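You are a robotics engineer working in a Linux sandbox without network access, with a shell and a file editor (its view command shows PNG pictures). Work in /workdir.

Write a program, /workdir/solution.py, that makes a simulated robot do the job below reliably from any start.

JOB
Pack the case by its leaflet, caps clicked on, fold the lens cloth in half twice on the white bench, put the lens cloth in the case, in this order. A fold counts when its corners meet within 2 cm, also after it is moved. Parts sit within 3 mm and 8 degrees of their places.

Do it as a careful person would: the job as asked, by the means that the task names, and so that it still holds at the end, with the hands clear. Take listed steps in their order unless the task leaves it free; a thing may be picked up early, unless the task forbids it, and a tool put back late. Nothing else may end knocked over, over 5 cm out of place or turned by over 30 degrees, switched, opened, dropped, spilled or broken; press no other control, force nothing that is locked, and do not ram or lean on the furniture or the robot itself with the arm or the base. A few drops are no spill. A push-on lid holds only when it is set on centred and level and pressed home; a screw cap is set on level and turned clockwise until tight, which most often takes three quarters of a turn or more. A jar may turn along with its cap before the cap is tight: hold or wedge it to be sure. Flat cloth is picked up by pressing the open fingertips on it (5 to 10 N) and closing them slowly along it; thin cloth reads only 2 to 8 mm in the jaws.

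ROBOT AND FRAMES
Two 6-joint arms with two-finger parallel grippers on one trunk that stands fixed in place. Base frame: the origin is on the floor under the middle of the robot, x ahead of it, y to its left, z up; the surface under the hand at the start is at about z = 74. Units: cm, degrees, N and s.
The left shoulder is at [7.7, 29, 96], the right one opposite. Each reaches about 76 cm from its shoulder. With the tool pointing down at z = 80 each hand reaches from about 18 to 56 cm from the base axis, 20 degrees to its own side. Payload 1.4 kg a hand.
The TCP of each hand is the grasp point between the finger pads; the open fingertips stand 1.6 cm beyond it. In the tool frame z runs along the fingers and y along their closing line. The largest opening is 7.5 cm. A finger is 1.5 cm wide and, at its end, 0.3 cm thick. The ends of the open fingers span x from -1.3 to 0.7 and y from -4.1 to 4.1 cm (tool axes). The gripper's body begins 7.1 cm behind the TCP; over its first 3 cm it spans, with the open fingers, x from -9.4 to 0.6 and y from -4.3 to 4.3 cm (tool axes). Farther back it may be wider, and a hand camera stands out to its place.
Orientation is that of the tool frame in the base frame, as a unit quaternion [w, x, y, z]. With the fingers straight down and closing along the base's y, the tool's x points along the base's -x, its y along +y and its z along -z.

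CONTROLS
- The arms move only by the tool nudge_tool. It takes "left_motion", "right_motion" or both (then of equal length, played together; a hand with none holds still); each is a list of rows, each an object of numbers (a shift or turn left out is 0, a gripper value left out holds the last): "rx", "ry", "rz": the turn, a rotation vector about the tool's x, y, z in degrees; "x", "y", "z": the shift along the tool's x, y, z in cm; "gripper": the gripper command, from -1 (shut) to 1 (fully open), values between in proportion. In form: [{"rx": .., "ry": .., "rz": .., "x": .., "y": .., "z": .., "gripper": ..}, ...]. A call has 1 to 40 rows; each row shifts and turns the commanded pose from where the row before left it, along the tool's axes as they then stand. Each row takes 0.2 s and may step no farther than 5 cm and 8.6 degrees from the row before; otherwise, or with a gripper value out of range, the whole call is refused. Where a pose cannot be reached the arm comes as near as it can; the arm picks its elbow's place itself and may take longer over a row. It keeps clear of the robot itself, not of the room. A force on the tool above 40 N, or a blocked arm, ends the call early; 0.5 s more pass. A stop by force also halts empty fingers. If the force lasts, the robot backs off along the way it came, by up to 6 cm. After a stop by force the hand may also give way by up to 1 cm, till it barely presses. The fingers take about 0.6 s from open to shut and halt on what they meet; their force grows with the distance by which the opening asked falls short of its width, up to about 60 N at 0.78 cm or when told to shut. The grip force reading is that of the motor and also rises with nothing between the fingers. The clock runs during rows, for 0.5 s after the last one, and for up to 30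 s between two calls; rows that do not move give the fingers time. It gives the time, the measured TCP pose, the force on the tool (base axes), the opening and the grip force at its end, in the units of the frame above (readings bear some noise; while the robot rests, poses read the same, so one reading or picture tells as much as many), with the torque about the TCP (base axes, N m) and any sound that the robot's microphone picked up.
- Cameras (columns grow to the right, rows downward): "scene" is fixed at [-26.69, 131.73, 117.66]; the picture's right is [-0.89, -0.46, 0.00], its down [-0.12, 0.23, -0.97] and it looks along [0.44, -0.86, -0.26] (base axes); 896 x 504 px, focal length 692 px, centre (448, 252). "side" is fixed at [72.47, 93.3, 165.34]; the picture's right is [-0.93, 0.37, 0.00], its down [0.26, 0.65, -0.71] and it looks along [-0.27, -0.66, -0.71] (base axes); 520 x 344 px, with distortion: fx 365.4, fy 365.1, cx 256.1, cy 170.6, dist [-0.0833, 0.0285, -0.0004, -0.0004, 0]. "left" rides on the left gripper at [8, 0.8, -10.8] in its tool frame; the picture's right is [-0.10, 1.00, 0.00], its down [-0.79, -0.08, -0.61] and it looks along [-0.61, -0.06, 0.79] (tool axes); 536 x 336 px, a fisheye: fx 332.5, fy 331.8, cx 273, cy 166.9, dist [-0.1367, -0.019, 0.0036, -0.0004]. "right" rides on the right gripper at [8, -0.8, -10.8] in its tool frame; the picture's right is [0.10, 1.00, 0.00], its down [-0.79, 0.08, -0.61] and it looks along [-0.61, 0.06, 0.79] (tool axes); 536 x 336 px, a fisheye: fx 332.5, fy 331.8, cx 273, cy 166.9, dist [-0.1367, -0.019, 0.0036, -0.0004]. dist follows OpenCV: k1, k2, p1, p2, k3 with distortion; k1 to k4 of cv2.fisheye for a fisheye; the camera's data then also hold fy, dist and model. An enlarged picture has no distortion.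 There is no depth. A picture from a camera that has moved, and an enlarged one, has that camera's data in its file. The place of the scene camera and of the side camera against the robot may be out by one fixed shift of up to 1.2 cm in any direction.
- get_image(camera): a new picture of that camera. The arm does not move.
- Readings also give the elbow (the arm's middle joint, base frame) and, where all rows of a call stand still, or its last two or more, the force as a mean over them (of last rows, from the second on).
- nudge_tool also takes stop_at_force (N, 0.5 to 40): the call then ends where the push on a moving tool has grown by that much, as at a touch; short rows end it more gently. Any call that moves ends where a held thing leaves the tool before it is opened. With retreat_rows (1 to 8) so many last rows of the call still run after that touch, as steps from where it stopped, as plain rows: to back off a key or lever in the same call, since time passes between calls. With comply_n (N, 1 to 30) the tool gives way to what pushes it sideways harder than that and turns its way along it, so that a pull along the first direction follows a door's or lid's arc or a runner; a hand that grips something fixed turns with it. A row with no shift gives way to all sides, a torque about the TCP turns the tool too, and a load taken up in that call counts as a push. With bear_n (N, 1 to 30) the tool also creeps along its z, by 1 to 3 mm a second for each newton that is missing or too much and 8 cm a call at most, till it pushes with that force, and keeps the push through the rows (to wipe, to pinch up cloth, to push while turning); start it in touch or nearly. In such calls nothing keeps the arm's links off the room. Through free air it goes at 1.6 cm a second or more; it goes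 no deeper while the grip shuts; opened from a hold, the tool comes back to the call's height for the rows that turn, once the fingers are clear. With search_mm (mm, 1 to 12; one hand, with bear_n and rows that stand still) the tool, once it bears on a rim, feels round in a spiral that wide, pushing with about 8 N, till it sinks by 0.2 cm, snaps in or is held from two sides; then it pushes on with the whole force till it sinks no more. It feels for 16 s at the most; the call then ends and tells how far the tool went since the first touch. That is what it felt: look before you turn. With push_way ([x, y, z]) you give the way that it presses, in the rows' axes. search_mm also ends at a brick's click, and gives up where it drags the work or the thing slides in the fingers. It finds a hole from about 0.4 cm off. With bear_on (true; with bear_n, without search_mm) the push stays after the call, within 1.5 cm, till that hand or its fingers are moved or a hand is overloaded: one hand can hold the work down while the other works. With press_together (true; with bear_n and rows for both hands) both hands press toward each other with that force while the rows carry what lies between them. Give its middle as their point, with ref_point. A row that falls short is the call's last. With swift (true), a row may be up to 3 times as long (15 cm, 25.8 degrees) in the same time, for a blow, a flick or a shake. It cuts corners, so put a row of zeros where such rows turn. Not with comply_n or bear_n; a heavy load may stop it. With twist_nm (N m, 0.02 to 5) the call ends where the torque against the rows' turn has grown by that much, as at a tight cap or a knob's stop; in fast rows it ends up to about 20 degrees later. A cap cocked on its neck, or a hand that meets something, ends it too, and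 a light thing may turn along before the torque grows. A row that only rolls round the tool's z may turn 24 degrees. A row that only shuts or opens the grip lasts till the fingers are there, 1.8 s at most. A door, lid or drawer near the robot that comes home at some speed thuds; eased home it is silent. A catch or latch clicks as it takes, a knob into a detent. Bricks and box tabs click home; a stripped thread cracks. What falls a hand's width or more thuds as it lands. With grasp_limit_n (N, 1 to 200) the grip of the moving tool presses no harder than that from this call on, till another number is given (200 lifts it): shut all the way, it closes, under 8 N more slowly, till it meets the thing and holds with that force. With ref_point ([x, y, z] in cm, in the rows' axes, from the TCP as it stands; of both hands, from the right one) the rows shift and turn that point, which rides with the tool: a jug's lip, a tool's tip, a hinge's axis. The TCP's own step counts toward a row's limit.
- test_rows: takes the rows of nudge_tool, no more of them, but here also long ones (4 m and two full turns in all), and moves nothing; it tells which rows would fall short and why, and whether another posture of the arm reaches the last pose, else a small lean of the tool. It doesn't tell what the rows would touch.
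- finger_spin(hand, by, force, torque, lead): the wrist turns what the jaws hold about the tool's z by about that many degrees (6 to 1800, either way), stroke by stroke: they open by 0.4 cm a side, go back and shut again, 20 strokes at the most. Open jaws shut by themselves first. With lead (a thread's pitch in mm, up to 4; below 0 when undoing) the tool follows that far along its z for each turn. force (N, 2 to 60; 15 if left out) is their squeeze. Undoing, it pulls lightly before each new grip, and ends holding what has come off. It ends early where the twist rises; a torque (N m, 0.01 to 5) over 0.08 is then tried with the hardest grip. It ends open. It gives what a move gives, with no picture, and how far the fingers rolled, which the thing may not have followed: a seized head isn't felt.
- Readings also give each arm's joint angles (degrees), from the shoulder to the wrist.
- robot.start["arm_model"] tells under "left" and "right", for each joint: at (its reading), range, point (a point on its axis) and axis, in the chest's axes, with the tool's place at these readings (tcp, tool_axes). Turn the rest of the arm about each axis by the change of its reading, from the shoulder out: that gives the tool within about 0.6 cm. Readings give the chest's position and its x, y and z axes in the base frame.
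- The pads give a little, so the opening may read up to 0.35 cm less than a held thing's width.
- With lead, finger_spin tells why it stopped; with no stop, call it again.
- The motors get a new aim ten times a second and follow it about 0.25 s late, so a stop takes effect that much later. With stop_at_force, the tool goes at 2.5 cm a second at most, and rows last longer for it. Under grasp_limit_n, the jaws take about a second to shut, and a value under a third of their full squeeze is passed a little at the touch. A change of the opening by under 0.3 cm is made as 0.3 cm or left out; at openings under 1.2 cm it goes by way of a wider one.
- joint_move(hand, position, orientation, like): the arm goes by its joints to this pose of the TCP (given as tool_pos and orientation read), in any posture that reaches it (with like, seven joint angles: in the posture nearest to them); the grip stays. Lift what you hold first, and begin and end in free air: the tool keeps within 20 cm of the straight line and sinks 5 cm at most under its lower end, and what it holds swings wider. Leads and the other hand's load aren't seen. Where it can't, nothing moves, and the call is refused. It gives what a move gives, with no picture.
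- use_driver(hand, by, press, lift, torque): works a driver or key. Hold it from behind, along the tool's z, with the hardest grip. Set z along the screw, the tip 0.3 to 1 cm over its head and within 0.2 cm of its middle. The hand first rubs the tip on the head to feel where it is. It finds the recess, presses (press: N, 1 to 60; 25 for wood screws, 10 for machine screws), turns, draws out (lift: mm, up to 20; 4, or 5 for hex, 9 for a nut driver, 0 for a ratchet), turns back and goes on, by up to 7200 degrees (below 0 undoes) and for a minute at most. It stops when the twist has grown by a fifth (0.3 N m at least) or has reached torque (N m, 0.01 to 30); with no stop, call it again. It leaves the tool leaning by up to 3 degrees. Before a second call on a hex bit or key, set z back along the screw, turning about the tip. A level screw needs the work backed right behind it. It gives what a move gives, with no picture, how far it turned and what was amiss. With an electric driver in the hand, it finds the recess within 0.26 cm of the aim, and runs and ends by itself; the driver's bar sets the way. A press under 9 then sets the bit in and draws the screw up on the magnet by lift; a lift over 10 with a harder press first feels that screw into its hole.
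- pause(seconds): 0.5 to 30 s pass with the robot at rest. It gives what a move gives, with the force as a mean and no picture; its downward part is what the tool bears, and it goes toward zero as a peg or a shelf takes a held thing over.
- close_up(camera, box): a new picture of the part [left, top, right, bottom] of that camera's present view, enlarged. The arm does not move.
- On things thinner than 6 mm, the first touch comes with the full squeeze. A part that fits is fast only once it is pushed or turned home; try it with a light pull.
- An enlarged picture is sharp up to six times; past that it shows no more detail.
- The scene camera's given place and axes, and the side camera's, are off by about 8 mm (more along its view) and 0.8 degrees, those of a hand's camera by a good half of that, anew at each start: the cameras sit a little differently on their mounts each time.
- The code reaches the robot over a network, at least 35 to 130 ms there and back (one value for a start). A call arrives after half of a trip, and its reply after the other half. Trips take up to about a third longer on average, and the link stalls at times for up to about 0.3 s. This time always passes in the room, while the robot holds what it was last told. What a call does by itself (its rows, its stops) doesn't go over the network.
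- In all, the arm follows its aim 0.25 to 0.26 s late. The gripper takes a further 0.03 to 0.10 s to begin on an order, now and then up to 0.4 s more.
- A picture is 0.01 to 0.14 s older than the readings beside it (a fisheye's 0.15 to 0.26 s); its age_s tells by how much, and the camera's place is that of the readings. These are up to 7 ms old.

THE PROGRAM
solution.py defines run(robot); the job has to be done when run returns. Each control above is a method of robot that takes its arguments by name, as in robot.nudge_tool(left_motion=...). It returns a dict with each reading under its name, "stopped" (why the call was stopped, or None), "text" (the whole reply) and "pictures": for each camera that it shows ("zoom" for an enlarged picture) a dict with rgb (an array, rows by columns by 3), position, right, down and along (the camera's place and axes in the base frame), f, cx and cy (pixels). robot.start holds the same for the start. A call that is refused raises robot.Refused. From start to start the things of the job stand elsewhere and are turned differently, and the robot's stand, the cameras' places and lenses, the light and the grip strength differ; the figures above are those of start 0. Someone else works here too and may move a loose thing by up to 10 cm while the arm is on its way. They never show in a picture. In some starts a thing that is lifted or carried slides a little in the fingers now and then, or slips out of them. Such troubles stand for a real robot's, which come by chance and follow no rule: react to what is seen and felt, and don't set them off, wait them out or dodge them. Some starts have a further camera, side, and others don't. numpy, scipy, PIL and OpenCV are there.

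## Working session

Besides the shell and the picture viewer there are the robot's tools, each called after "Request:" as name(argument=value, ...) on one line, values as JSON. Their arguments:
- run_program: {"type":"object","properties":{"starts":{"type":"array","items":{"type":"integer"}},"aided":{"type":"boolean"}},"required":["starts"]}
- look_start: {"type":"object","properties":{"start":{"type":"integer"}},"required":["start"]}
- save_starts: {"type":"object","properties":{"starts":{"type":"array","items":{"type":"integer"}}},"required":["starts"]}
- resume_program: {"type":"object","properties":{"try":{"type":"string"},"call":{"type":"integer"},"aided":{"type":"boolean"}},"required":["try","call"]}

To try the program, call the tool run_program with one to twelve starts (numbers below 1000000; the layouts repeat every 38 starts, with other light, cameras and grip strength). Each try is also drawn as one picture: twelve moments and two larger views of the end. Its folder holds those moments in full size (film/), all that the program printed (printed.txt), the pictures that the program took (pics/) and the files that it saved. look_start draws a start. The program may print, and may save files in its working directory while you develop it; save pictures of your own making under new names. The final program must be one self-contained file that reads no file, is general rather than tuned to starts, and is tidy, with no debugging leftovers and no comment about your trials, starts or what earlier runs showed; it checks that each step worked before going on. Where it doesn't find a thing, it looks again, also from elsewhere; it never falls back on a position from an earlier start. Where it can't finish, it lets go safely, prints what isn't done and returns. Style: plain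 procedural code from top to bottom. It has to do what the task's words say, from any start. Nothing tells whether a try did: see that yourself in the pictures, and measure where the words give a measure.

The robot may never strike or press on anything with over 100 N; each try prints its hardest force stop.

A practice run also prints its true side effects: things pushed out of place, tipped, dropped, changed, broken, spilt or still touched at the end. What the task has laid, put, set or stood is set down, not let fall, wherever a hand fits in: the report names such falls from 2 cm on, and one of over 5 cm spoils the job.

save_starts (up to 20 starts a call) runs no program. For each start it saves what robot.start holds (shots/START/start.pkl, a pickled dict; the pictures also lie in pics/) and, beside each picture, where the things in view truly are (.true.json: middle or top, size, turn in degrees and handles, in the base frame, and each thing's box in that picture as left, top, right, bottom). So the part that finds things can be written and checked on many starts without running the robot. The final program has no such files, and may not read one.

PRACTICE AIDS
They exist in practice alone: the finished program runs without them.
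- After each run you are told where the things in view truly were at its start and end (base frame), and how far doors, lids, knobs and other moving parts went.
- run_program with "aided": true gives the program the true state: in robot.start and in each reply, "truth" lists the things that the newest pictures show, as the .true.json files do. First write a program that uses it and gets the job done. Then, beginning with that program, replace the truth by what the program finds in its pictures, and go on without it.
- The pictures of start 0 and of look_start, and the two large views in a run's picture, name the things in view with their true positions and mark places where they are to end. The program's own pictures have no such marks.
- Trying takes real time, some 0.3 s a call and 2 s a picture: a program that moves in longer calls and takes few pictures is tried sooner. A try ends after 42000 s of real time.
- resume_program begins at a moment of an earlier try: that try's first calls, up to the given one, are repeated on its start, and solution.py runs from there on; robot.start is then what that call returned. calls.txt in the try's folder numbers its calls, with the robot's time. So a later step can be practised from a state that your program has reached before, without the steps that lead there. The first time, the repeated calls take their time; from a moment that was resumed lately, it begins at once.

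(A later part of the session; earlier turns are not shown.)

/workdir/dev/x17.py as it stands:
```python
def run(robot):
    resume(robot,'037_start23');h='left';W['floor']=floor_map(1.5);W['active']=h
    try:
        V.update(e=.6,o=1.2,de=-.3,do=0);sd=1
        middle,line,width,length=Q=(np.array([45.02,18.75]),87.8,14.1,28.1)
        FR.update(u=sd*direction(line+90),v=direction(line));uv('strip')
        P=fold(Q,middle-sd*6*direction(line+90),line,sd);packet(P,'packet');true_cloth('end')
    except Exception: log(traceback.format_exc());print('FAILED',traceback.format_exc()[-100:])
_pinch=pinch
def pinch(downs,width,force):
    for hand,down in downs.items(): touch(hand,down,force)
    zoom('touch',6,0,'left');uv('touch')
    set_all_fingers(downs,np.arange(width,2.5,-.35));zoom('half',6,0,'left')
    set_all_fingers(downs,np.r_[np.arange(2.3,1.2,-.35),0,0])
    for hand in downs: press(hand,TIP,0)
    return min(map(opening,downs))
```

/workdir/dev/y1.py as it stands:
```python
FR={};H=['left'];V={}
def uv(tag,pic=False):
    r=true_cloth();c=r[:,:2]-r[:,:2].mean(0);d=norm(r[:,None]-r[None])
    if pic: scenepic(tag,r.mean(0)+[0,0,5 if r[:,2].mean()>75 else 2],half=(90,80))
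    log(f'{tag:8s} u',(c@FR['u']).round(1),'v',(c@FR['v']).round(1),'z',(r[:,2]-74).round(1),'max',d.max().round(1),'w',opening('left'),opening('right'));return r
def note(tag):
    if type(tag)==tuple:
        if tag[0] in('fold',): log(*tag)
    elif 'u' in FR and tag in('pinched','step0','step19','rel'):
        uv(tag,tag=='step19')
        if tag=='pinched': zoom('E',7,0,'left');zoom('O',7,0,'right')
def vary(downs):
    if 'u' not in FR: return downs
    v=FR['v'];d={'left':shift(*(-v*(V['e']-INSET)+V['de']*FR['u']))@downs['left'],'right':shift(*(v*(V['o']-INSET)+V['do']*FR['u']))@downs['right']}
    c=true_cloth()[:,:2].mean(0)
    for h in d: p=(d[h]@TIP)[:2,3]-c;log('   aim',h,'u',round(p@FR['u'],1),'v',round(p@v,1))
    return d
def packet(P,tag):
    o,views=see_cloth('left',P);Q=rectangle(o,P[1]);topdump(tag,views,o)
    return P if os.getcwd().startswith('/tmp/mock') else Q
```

View /workdir/v/a.png

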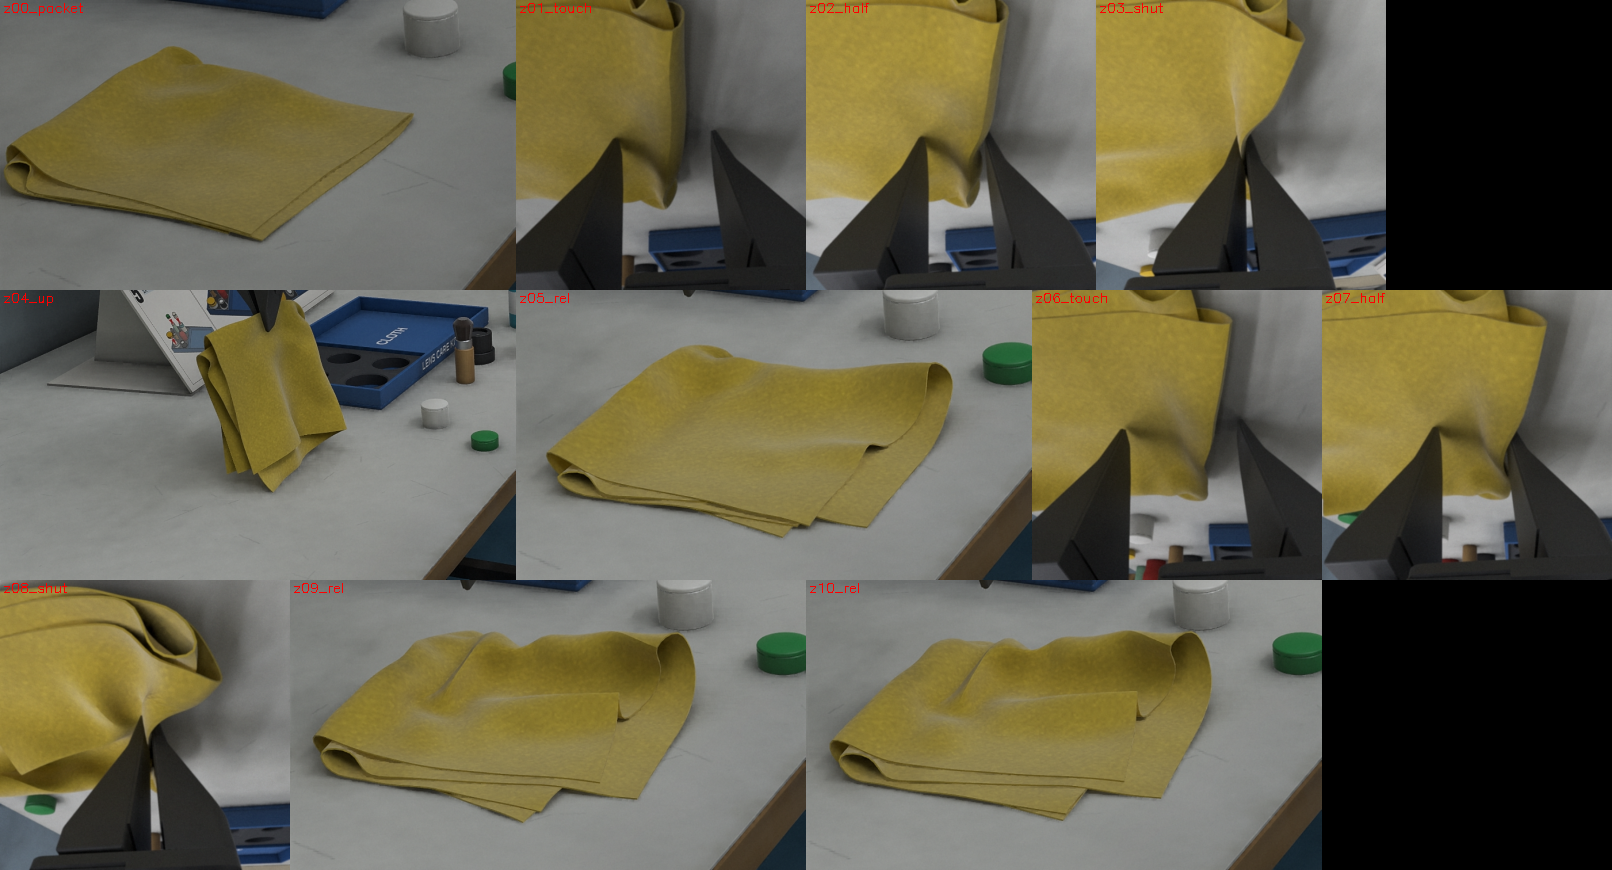

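```bash
cd /workdir/dev; wc -l p*.py dbg.py cx.py rx.py y0.py y1.py x16.py x17.py x18.py x4.py; cat p1.py p3.py
```

```text
   189 p1.py
   244 p2.py
   256 p3.py
   260 p4.py
    70 p5.py
   185 p6.py
    95 p7.py
   318 p8.py
   180 p8_old.py
   313 p8_v2.py
    39 dbg.py
    20 cx.py
     7 rx.py
    16 y0.py
    20 y1.py
    38 x16.py
    16 x17.py
    20 x18.py
    12 x4.py
  2298 total
"""Packs the lens care kit by its leaflet, folds the lens cloth twice and lays it in the case.

Lengths are in cm and angles in degrees. Poses are 4 x 4 matrices in the base frame.
"""
import cv2
import numpy as np
from scipy.spatial import ConvexHull
from scipy.spatial.transform import Rotation

BENCH = 74.0
SIDE = {'left': 1.0, 'right': -1.0}
LIMITS = np.array([[-148, 173], [-88, 118], [2, 175], [-88, 88], [2, 178], [-118, 118]], float)
UPPER_ARM, FOREARM, ELBOW_BEND = 26.4, np.hypot(24.5, 6.0), np.arctan2(24.5, 6.0)
FULL_OPEN = 7.5

# Colours are relative to the white of the bench.
COLOUR = {
    'blue': (.23, .39, .63), 'foam': (.3, .3, .33), 'black': (.27, .27, .28), 'glass': (.53, .53, .56),
    'silver': (1.08, 1.08, 1.09), 'pink': (1.11, .96, .95), 'tan': (.7, .53, .36), 'bristle': (.33, .3, .28),
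    'red': (.8, .25, .23), 'mint': (.7, .88, .75), 'white': (1.15, 1.15, 1.14), 'teal': (.34, .72, .82),
    'green': (.32, .66, .41), 'yellow': (1.02, .84, .2), 'cloth': (1.05, .92, .48)}

# Outline of each round part from its foot up: (height, radius, colour of the band that ends here).
PROFILE = {
    'loupe': [(0, 2.1, ''), (1.42, 2.1, 'black'), (1.42, 1.78, 'black'), (3.59, 1.78, 'black'), (3.59, 1.28, 'black'),
              (3.2, 1.28, 'black'), (3.2, 0, 'glass')],
    'tin': [(0, 2.21, ''), (.09, 2.3, 'silver'), (2.37, 2.3, 'silver'), (2.37, 2.04, 'silver'), (3.03, 2.04, 'silver'),
            (3.2, 1.81, 'silver'), (3.2, 0, 'pink')],
    'blower': [(0, 1.8, ''), (.1, 1.89, 'red'), (1.6, 1.89, 'red'), (2.6, 2.24, 'red'), (4.3, 2.24, 'red'),
               (6.2, .8, 'red'), (6.2, .57, 'red'), (9.2, .24, 'black'), (9.2, 0, 'black')],
    'brush': [(0, 1, ''), (.08, 1.07, 'tan'), (4.22, 1.07, 'tan'), (4.22, .94, 'tan'), (5.26, .94, 'silver'),
              (6.88, 1.16, 'bristle'), (7.58, .63, 'bristle'), (7.58, 0, 'bristle')],
    'cleaner': [(0, 1.64, ''), (.06, 1.7, 'teal'), (1.82, 1.7, 'teal'), (4.82, 1.7, 'white'), (5.84, 1.7, 'teal'),
                (6.04, 1.49, 'teal'), (6.04, 1.09, 'teal'), (7.04, 1.09, 'white'), (7.04, .6, 'white'),
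                (8.15, .6, 'white'), (8.15, 0, 'white')],
    'swab tube': [(0, 1.28, ''), (5.92, 1.28, 'mint'), (5.92, 1.05, 'mint'), (6.67, 1.05, 'mint'), (6.86, .78, 'mint'),
                  (6.86, 0, 'white')],
    'tin cap': [(0, 2.31, ''), (.09, 2.4, 'yellow'), (1.05, 2.4, 'yellow'), (1.14, 2.31, 'yellow'), (1.14, 0, 'yellow')],
    'swab cap': [(0, 1.33, ''), (.06, 1.39, 'green'), (1.24, 1.39, 'green'), (1.34, 1.29, 'green'), (1.34, 0, 'green')],
    'cleaner cap': [(0, 1.35, ''), (.1, 1.45, 'white'), (2.46, 1.45, 'white'), (2.54, 1.37, 'white'), (2.54, 0, 'white')]}
SHAPE = {name: np.array([p[:2] for p in outline], float) for name, outline in PROFILE.items()}

# The case, in its own frame: the origin is under its middle and the pockets lie toward +y.
CASE_HALF, CASE_RIM, DIVIDER, FOAM_TOP, CASE_FLOOR = np.array([9.7, 16.1]), 2.22, 2.42, 1.76, .42
FOAM_MIDDLE, FOAM_HALF = np.array([0, 9.49]), np.array([9.34, 6.24])
BAY_MIDDLE, BAY_HALF = np.array([0, -6.4]), np.array([9.3, 9.3])
POCKET = {'loupe': (-6.2, 6.4, 2.15), 'tin': (-6.2, 12.6, 2.35), 'blower': (0, 6.4, 1.95),
          'brush': (0, 12.6, 1.15), 'cleaner': (6.2, 6.4, 1.76), 'swab tube': (6.2, 12.6, 1.35)}

W = {}      # the robot, its latest readings and all that is known about the scene


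class Trouble(Exception):
    """A step could not be done."""


# ---------------------------------------------------------------- geometry and arm model

def rot(v):
    return cv2.Rodrigues(np.radians(np.asarray(v, float)))[0]


def pose(R, p):
    T = np.eye(4)
    T[:3, :3], T[:3, 3] = R, p
    return T


def shift(x=0.0, y=0.0, z=0.0):
    return pose(np.eye(3), [x, y, z])


def twist(v):
    """The pose of a six-vector: shift, then rotation vector."""
    return pose(rot(v[3:]), v[:3])


def inv(T):
    return pose(T[:3, :3].T, -T[:3, :3].T @ T[:3, 3])


def between(A, B):
    """The six-vector that leads from pose A to pose B, in A's axes."""
    D = inv(A) @ B
    return np.r_[D[:3, 3], Rotation.from_matrix(D[:3, :3]).as_rotvec(degrees=True)]


def apply(T, points):
    return np.asarray(points, float) @ T[:3, :3].T + T[:3, 3]


def norm(v):
    return np.linalg.norm(v, axis=-1)


def unit(v):
    return v / (norm(v)[..., None] + 1e-12)


def tool(p, yaw=0.0, pitch=0.0):
    """Fingers down at p, leaning forward by pitch and turned about the vertical by yaw."""
    return pose(rot([0, 0, yaw]) @ rot([0, 180 - pitch, 0]), p)


def chain(hand, q):
    """The tool's pose, and a point and the direction of each joint axis, at joint angles q."""
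    s = SIDE[hand]
    points = np.array([[6, 30 * s, 92], [8, 30 * s, 96], [8, 30 * s, 122.4], [32.5, 30 * s, 128.4],
                       [39.9, 30 * s, 128.4], [43.4, 30 * s, 128.4]])
    axes = np.array([[0, 0, -s], [0, 1, 0], [0, 1, 0], [0, 1, 0], [0, 0, s], [-s, 0, 0]])
    T, moved_points, moved_axes = np.eye(4), [], []
    for p, a, angle in zip(points, axes, q - np.array([0, 0, 90, 0, 90, 0])):
        moved_points.append(apply(T, p))
        moved_axes.append(T[:3, :3] @ a)
        R = rot(a * angle)
        T = T @ pose(R, p - R @ p)
    return T @ tool([56.53, 30 * s, 124.0], 0, 90), np.array(moved_points), np.array(moved_axes)


def forward(hand, q):
    return chain(hand, q)[0]


def joints_for(hand, T):
    """Joint angles for one pose or an array of poses; the elbow is past straight where the arm is too short."""
    s = SIDE[hand]
    x, z, p = T[..., :3, 0], T[..., :3, 2], T[..., :3, 3]
    wrist = p - 16.63 * z - 4.4 * x - [6, 30 * s, 96]
    azimuth = np.arctan2(wrist[..., 1], wrist[..., 0])
    c, n = np.cos(azimuth), np.sin(azimuth)
    z_out, z_side = z[..., 0] * c + z[..., 1] * n, z[..., 1] * c - z[..., 0] * n
    x_out, x_side = x[..., 0] * c + x[..., 1] * n, x[..., 1] * c - x[..., 0] * n
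    dip = np.arctan2(-z[..., 2], z_out)
    dip = np.where(dip < -np.pi / 2, dip + 2 * np.pi, dip)
    swing = np.arcsin(np.clip(z_side, -1, 1))
    r = np.hypot(wrist[..., 0], wrist[..., 1]) - 2 - 7.4 * np.cos(dip)
    h = wrist[..., 2] + 7.4 * np.sin(dip)
    k = (r * r + h * h - UPPER_ARM ** 2 - FOREARM ** 2) / (2 * UPPER_ARM * FOREARM)
    bend = np.arccos(np.clip(k, -1, 1))
    shoulder = np.arctan2(r, h) - np.arctan2(FOREARM * np.sin(bend), UPPER_ARM + FOREARM * np.cos(bend))
    elbow = bend - ELBOW_BEND
    roll = np.arctan2(np.cos(swing) * x_side - np.sin(swing) * (x_out * np.cos(dip) - x[..., 2] * np.sin(dip)),
                      -x_out * np.sin(dip) - x[..., 2] * np.cos(dip))
    return np.degrees(np.stack([-s * azimuth, shoulder, elbow + np.pi / 2 - 3 * np.maximum(k - 1, 0),
                                dip - shoulder - elbow, np.pi / 2 + s * swing, -s * roll], -1))


def joint_room(hand, T):
    """How many degrees the nearest joint stays from its limit or the elbow from straight."""
    q = np.array([joints_for(hand, T), joints_for(hand, shift(*-W['drift'][hand]) @ T) - W['offset'][hand]])
    return np.minimum(np.minimum(q - LIMITS[:, 0], LIMITS[:, 1] - q).min(-1), (q[..., 2] - 17) / 2).min(0)


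def jacobian(hand, q, T):
    """Shift and turn of the frame T, in its own axes, for one degree of each joint."""
    _, points, axes = chain(hand, q)
    return np.vstack([(np.radians(np.cross(axes, T[:3, 3] - points)) @ T[:3, :3]).T, (axes @ T[:3, :3]).T])


def read_pose(hand):
    w, x, y, z = W['reply'][hand + '_orientation']
    return pose(Rotation.from_quat([x, y, z, w]).as_matrix(), W['reply'][hand + '_tool_pos'])


def read_joints(hand):
    return joints_for(hand, read_pose(hand))


def steering(hand, q):
    """Degrees of each joint for one cm of the tool along each base axis."""
    return np.linalg.inv(jacobian(hand, q, shift(*forward(hand, q)[:3, 3])))[:, :3]


def joint_error(hand, steer):
    """By how much the joints differ from their readings: fixed offsets, and a bounded drift of the tool."""
    drift = steer @ W['drift'][hand]
    return W['offset'][hand] + drift / max(1, abs(drift).max() / 10)


def tool_now(hand):
    """Where the tool really is, by the calibration."""
    q = read_joints(hand)
    return forward(hand, q + joint_error(hand, steering(hand, q)))


def opening(hand):
    return W['reply'][hand + '_width']


# ---------------------------------------------------------------- moving the arms

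SLACK = np.array([.15, .9, .3, .45, .45, .4])       # degrees by which each joint trails its command
STIFFNESS = np.array([1.4, 1.4, 1.4, .175, .175, .175])     # N m per degree


def call(tool_name, **arguments):
    W['reply'] = getattr(W['robot'], tool_name)(**arguments)
    W['heard'] += ' '.join(line for line in W['reply']['text'].split('\n') if line.startswith('heard'))
    return W['reply']


def path_to(A, B, step=3.0, turn=6.0, least=1):
    """Poses along the straight way from A to B, without A."""
    v = between(A, B)
    n = max(least, int(np.ceil(max(norm(v[:3]) / step, norm(v[3:]) / turn))))
    return [A @ twist(v * k / n) for k in range(1, n + 1)]


def paths_to(starts, ends, step=3.0, turn=6.0):
    """Straight ways for each hand in ends, all with the same number of poses."""
    n = max(len(path_to(starts[hand], T, step, turn)) for hand, T in ends.items())
    return {hand: path_to(starts[hand], T, step, turn, n) for hand, T in ends.items()}


def send(angles, widths=None, **how):
    """Commands each hand through its list of joint angles; tells whether all rows ran."""
    poses, grips = {hand: [W['command'][hand]] for hand in angles}, []
    for i, row in enumerate(zip(*angles.values())):
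        ways = paths_to({hand: way[-1] for hand, way in poses.items()},
                        {hand: forward(hand, q) for hand, q in zip(angles, row)}, 4.9, 8.4)
        for hand, way in ways.items():
            poses[hand] += way
        grips += [{} if widths is None else {'gripper': float(min(2 * widths[i] / FULL_OPEN - 1, 1))}] * len(way)
    for i in range(0, len(grips), 40):
        rows = {hand + '_motion': [dict(zip(('x', 'y', 'z', 'rx', 'ry', 'rz'), map(float, between(A, B))), **grip)
                                   for A, B, grip in zip(way[i:], way[i + 1:], grips[i:i + 40])]
                for hand, way in poses.items()}
        reply = call('nudge_tool', **rows, **how, grasp_limit_n=max(W['squeeze'][hand] for hand in angles))
        for hand, way in poses.items():
            W['command'][hand] = way[:i + 41][-1]
            if reply['stopped'] or how or 'out of reach' in reply['text']:
                anchor(hand, read_pose(hand))
        if reply['stopped']:
            return False
    return True


def learn_sag(hand, before):
    """Updates the middle of each joint's dead band from a move in free air that began at these angles."""
    q, sag = read_joints(hand), W['sag'][hand]
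    lag = joints_for(hand, W['command'][hand]) - q
    found = np.where(abs(q - before) > .12, lag - SLACK * np.sign(q - before), np.clip(sag, lag - SLACK, lag + SLACK))
    W['sag'][hand] = np.clip(sag + .3 * (found - sag), -1.5, 1.5)


def motor_angles(hand, T):
    """What the joints read when the tool really is at the pose, or as near to it as they go."""
    low, high = LIMITS[:, 0] + [1, 1, 16, 1, 1, 1], LIMITS[:, 1] - 1
    q = real = np.clip(joints_for(hand, T), low, high)
    for _ in range(4):
        q = np.clip(real - joint_error(hand, steering(hand, q)), low, high)
    return q


def anchor(hand, command):
    """Commands a pose by the joints, after which the commanded pose is known exactly."""
    call('joint_move', hand=hand, position=command[:3, 3].tolist(),
         orientation=np.roll(Rotation.from_matrix(command[:3, :3]).as_quat(), 1).tolist())
    W['command'][hand] = command


def follow(ways, width=None, **how):
    """Runs each hand along its list of poses, each joint's command leading by its dead band."""
    angles = {}
    for hand, poses in ways.items():
        q = np.array([read_joints(hand)] + [motor_angles(hand, T) for T in poses])
        angles[hand] = q[1:] + W['sag'][hand] + SLACK * np.tanh(np.diff(q, axis=0) / .05)
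    return send(angles, None if width is None else [width] * len(poses), **how)


def glide(hand, T, step=3.0, width=None):
    return follow({hand: path_to(tool_now(hand), T, step, 2.5 * step)}, width)


def set_fingers(hand, widths):
    """Runs the fingers through the widths while the arm's command stays."""
    return send({hand: [joints_for(hand, W['command'][hand])] * len(widths)}, widths)


def miss_of(hand, goal, grip):
    """Shift and turn (base axes) still needed to bring the frame grip, which rides on the tool, to the goal."""
    now = tool_now(hand) @ grip
    v = between(now, goal)
    return np.r_[now[:3, :3] @ v[:3], now[:3, :3] @ v[3:]]


def settle(hand, goal, grip=np.eye(4), within=(.1, .1, .2, 1.5, 1.5, 3), tries=8):
    """Brings the frame grip to the goal although the joints stick and slip, by moving few of them at a time."""
    extra = np.zeros(6)
    for _ in range(tries):
        miss = miss_of(hand, goal, grip) / within
        if max(norm(miss[:2]), *abs(miss[2:])) < 1:
            return True
        q = read_joints(hand)
        now = tool_now(hand)
        J = jacobian(hand, joints_for(hand, now), shift(*(now @ grip)[:3, 3])) / np.array(within)[:, None]
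        options = []
        for subset in range(1, 64):
            moving = np.array([subset >> i & 1 for i in range(6)], bool)
            K = J * moving
            step = np.linalg.solve(K.T @ K + .05 * np.eye(6), K.T @ miss)
            step = np.sign(step) * np.maximum(abs(step), np.minimum(SLACK, .3))
            options.append((((miss - K @ step) ** 2).sum() + ((K * np.minimum(SLACK, .3) / 2) ** 2).sum(), step))
        step = min(options, key=lambda option: option[0])[1]
        if not send({hand: [q + step + W['sag'][hand] + np.sign(step) * (SLACK + extra)]}):
            return False
        learn_sag(hand, q)
        stuck = (step != 0) & ((read_joints(hand) - q) * np.sign(step) < .12)
        extra = np.where(stuck, np.minimum(extra + .1, .6), 0)
    return False


# ---------------------------------------------------------------- keeping clear

def hand_points(width):
    """Points on the outside of the fingers, the palm, the wrist and the camera, in the tool frame."""
    points = []
    for z in (1.6, 1, .3, -.5, -1.5, -2.8, -4.2, -5.6, -7.1):
        front, thick = -.9 + .98 * (z - 1.6), .35 + .22 * (1.6 - z)
        points += [(x, s * (width / 2 + y), z) for x in np.linspace(front, .7, 2 + int((.7 - front) / 1.3))
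                   for y in (0, thick) for s in (1, -1)]
    points += [(x, y, z) for x in np.linspace(-9.4, .7, 6) for y in np.linspace(-4.5, 4.5, 7) for z in (-7.1, -10.1)]
    points += [(-4.4 + r * np.cos(t), r * np.sin(t), z) for r, z in ((3.2, -13), (4.5, -16), (4.5, -20), (4.5, -24))
               for t in np.arange(12) * np.pi / 6]
    points += [(x, y, z) for x in (2.5, 4.5, 6.5, 8.3, 10.2) for y in (-2.3, -.8, .8, 2.3) for z in (-10.2, -13)]
    return np.array(points)


def part_points(name):
    return np.vstack([ring_points(0, 0, z, r, 1)[:, :3] for z, r in SHAPE[name] if r > 0])


def obstacles(points, skip=()):
    """For each of the blocks and discs that the scene is made of: how far beside it the points lie, and its top."""
    def beside(xy, middle, half):
        return np.maximum(abs(xy[..., 0] - middle[0]) - half[0], abs(xy[..., 1] - middle[1]) - half[1])

    yield beside(points, (0, 0), (17, 45)), 85.5                        # the robot's own beam and shoulders
    yield np.hypot(points[..., 0] - 6.5, abs(points[..., 1]) - 30) - 5.5, 140.0
    for name, T in W['scene'].items():
        if name == 'case':
            local = apply(inv(T), points)
            edge = beside(local, (0, 0), CASE_HALF)
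            yield edge, BENCH + FOAM_TOP
            yield abs(edge + .18) - .18, BENCH + CASE_RIM
            yield beside(local, (0, 3.08), (CASE_HALF[0], .18)), BENCH + DIVIDER
            for front, top in ((13, 4), (14.5, 8), (16, 13), (18, 28)):     # the leaflet leans back behind the case
                yield beside(local, (front + 20, 3), (20, 28)), BENCH + top
        elif name not in skip:
            outline = np.vstack([SHAPE[name], (SHAPE[name][1:] + SHAPE[name][:-1]) / 2])
            if T[2, 2] > .95:
                distance = norm(points[..., :2] - T[:2, 3])
                for z, r in outline:
                    if ((outline >= (z, r)).all(1)).sum() == 1:
                        yield distance - r, T[2, 3] + z
            else:
                for z, r in outline:
                    middle = apply(T, [0, 0, z])
                    yield norm(points[..., :2] - middle[:2]) - r, middle[2] + r * norm(T[:2, 2])


def floor_under(points, margin, skip=()):
    """The height of the highest thing within the margin of each point, seen from above."""
    height = np.full(points.shape[:-1], BENCH)
    for distance, top in obstacles(points, skip):
        height[(distance < margin) & (height < top)] = top
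    return height


def floor_map(margin, skip=()):
    return floor_under(grid_points(*[np.arange(-100, 100, .4)] * 2), margin, skip).reshape(500, 500)


def on_map(heights, points):
    return heights[tuple(np.clip(points[..., i] * 2.5 + 250.5, 0, 499).astype(int) for i in (0, 1))]


def crowding(clouds, skip=()):
    """For each cloud of points a cost that grows as it nears things; about 1 where it all but touches one."""
    cost = np.exp((BENCH - clouds[..., 2].min(-1)) / .3)
    for distance, top in obstacles(clouds, skip):
        cost += np.exp(np.minimum(-np.maximum(distance, clouds[..., 2] - top).min(-1) / .3, 9))
    return cost


def placed_points(poses, points):
    return np.einsum('nij,kj->nki', poses[:, :3, :3], points) + poses[:, None, :3, 3]


def heading(T):
    """Yaw and pitch of a tool pose."""
    yaw = np.degrees(np.arctan2(-T[0, 1], T[1, 1]))
    along = rot([0, 0, -yaw]) @ T[:3, 2]
    return np.array([yaw, np.degrees(np.arctan2(along[0], -along[2]))])


def route(hand, A, B, width, load=()):
    """Poses from A to B along the lowest and shortest curve that clears everything, or None.

    load is a held thing's name and points on it, in the tool frame.
    """
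    points = np.vstack([hand_points(width), *load[1:]])
    qa, qb = joints_for(hand, A), joints_for(hand, B)
    t = np.linspace(0, 1, 20 + int(max(norm(B[:2, 3] - A[:2, 3]), norm(qb - qa) / 4)))[:, None]
    poses = np.array([forward(hand, q) for q in qa + t * (qb - qa)])
    cloud = placed_points(poses, points) - poses[:, None, :3, 3]
    pulls = np.array([(0, 0)] + [(r * np.cos(a), r * np.sin(a)) for r in (10, 24) for a in np.arange(8) * np.pi / 4])
    ways = (A[:2, 3] + t * t * (3 - 2 * t) * (B[:2, 3] - A[:2, 3]) + 3 * t * (1 - t) ** 2 * pulls[:, None, None]
            + 3 * t * t * (1 - t) * pulls[:, None]).reshape(-1, len(t), 2)
    run = np.cumsum(norm(np.diff(ways, axis=1, prepend=ways[:, :1])), 1)
    swept = ways[:, :, None] + cloud[..., :2]
    poses, options = np.tile(poses, (len(ways), 1, 1, 1)), []
    for margin, penalty in ((1.5, 0), (.9, 4), (.4, 10)):
        need = (on_map(floor_map(margin, load[:1]), swept) + margin - cloud[..., 2]).max(-1)
        need = np.maximum(need, min(A[2, 3], B[2, 3]))
        need[:, [0, -1]] = np.maximum(need[:, [0, -1]], [A[2, 3], B[2, 3]])
        heights = (need[:, None] - np.maximum(abs(run[..., None] - run[:, None]) - 1.2, 0)).max(-1)
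        poses[..., :3, 3] = np.dstack([ways, heights])
        room = joint_room(hand, poses).min(1)
        cost = (penalty + .12 * run[:, -1] + heights.max(1) / 2 + heights.mean(1) / 2 + np.maximum(4 - room, 0) / 2
                + np.where(room > -2, 0, np.inf))
        options.append((cost.min(), poses[cost.argmin()].copy()))
        if cost.min() < heights.min() + 12:
            break
    cost, poses = min(options, key=lambda option: option[0])
    if np.isinf(cost):
        return None
    poses = np.array([A] + path_to(A, poses[0], .5) + list(poses) + path_to(poses[-1], B, .5))
    rows = np.cumsum(np.maximum(norm(np.diff(poses[:, :3, 3], axis=0)) / (2 if load else 3),
                                abs(np.diff(joints_for(hand, poses), axis=0)).max(1) / 7))
    return list(poses[1:][np.diff(np.floor(rows), prepend=0) > 0]) + [B]


def travel(hand, T, width=None, load=()):
    poses = route(hand, tool_now(hand), T, max(opening(hand), width or 0), load)
    if poses is None:
        raise Trouble('there is no free way for the %s hand' % hand)
    if not follow({hand: poses}, width):
        raise Trouble('the %s hand met something on its way' % hand)


def park(hand):
    travel(hand, tool([24, 46 * SIDE[hand], 100], 35 * SIDE[hand], 0))
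```

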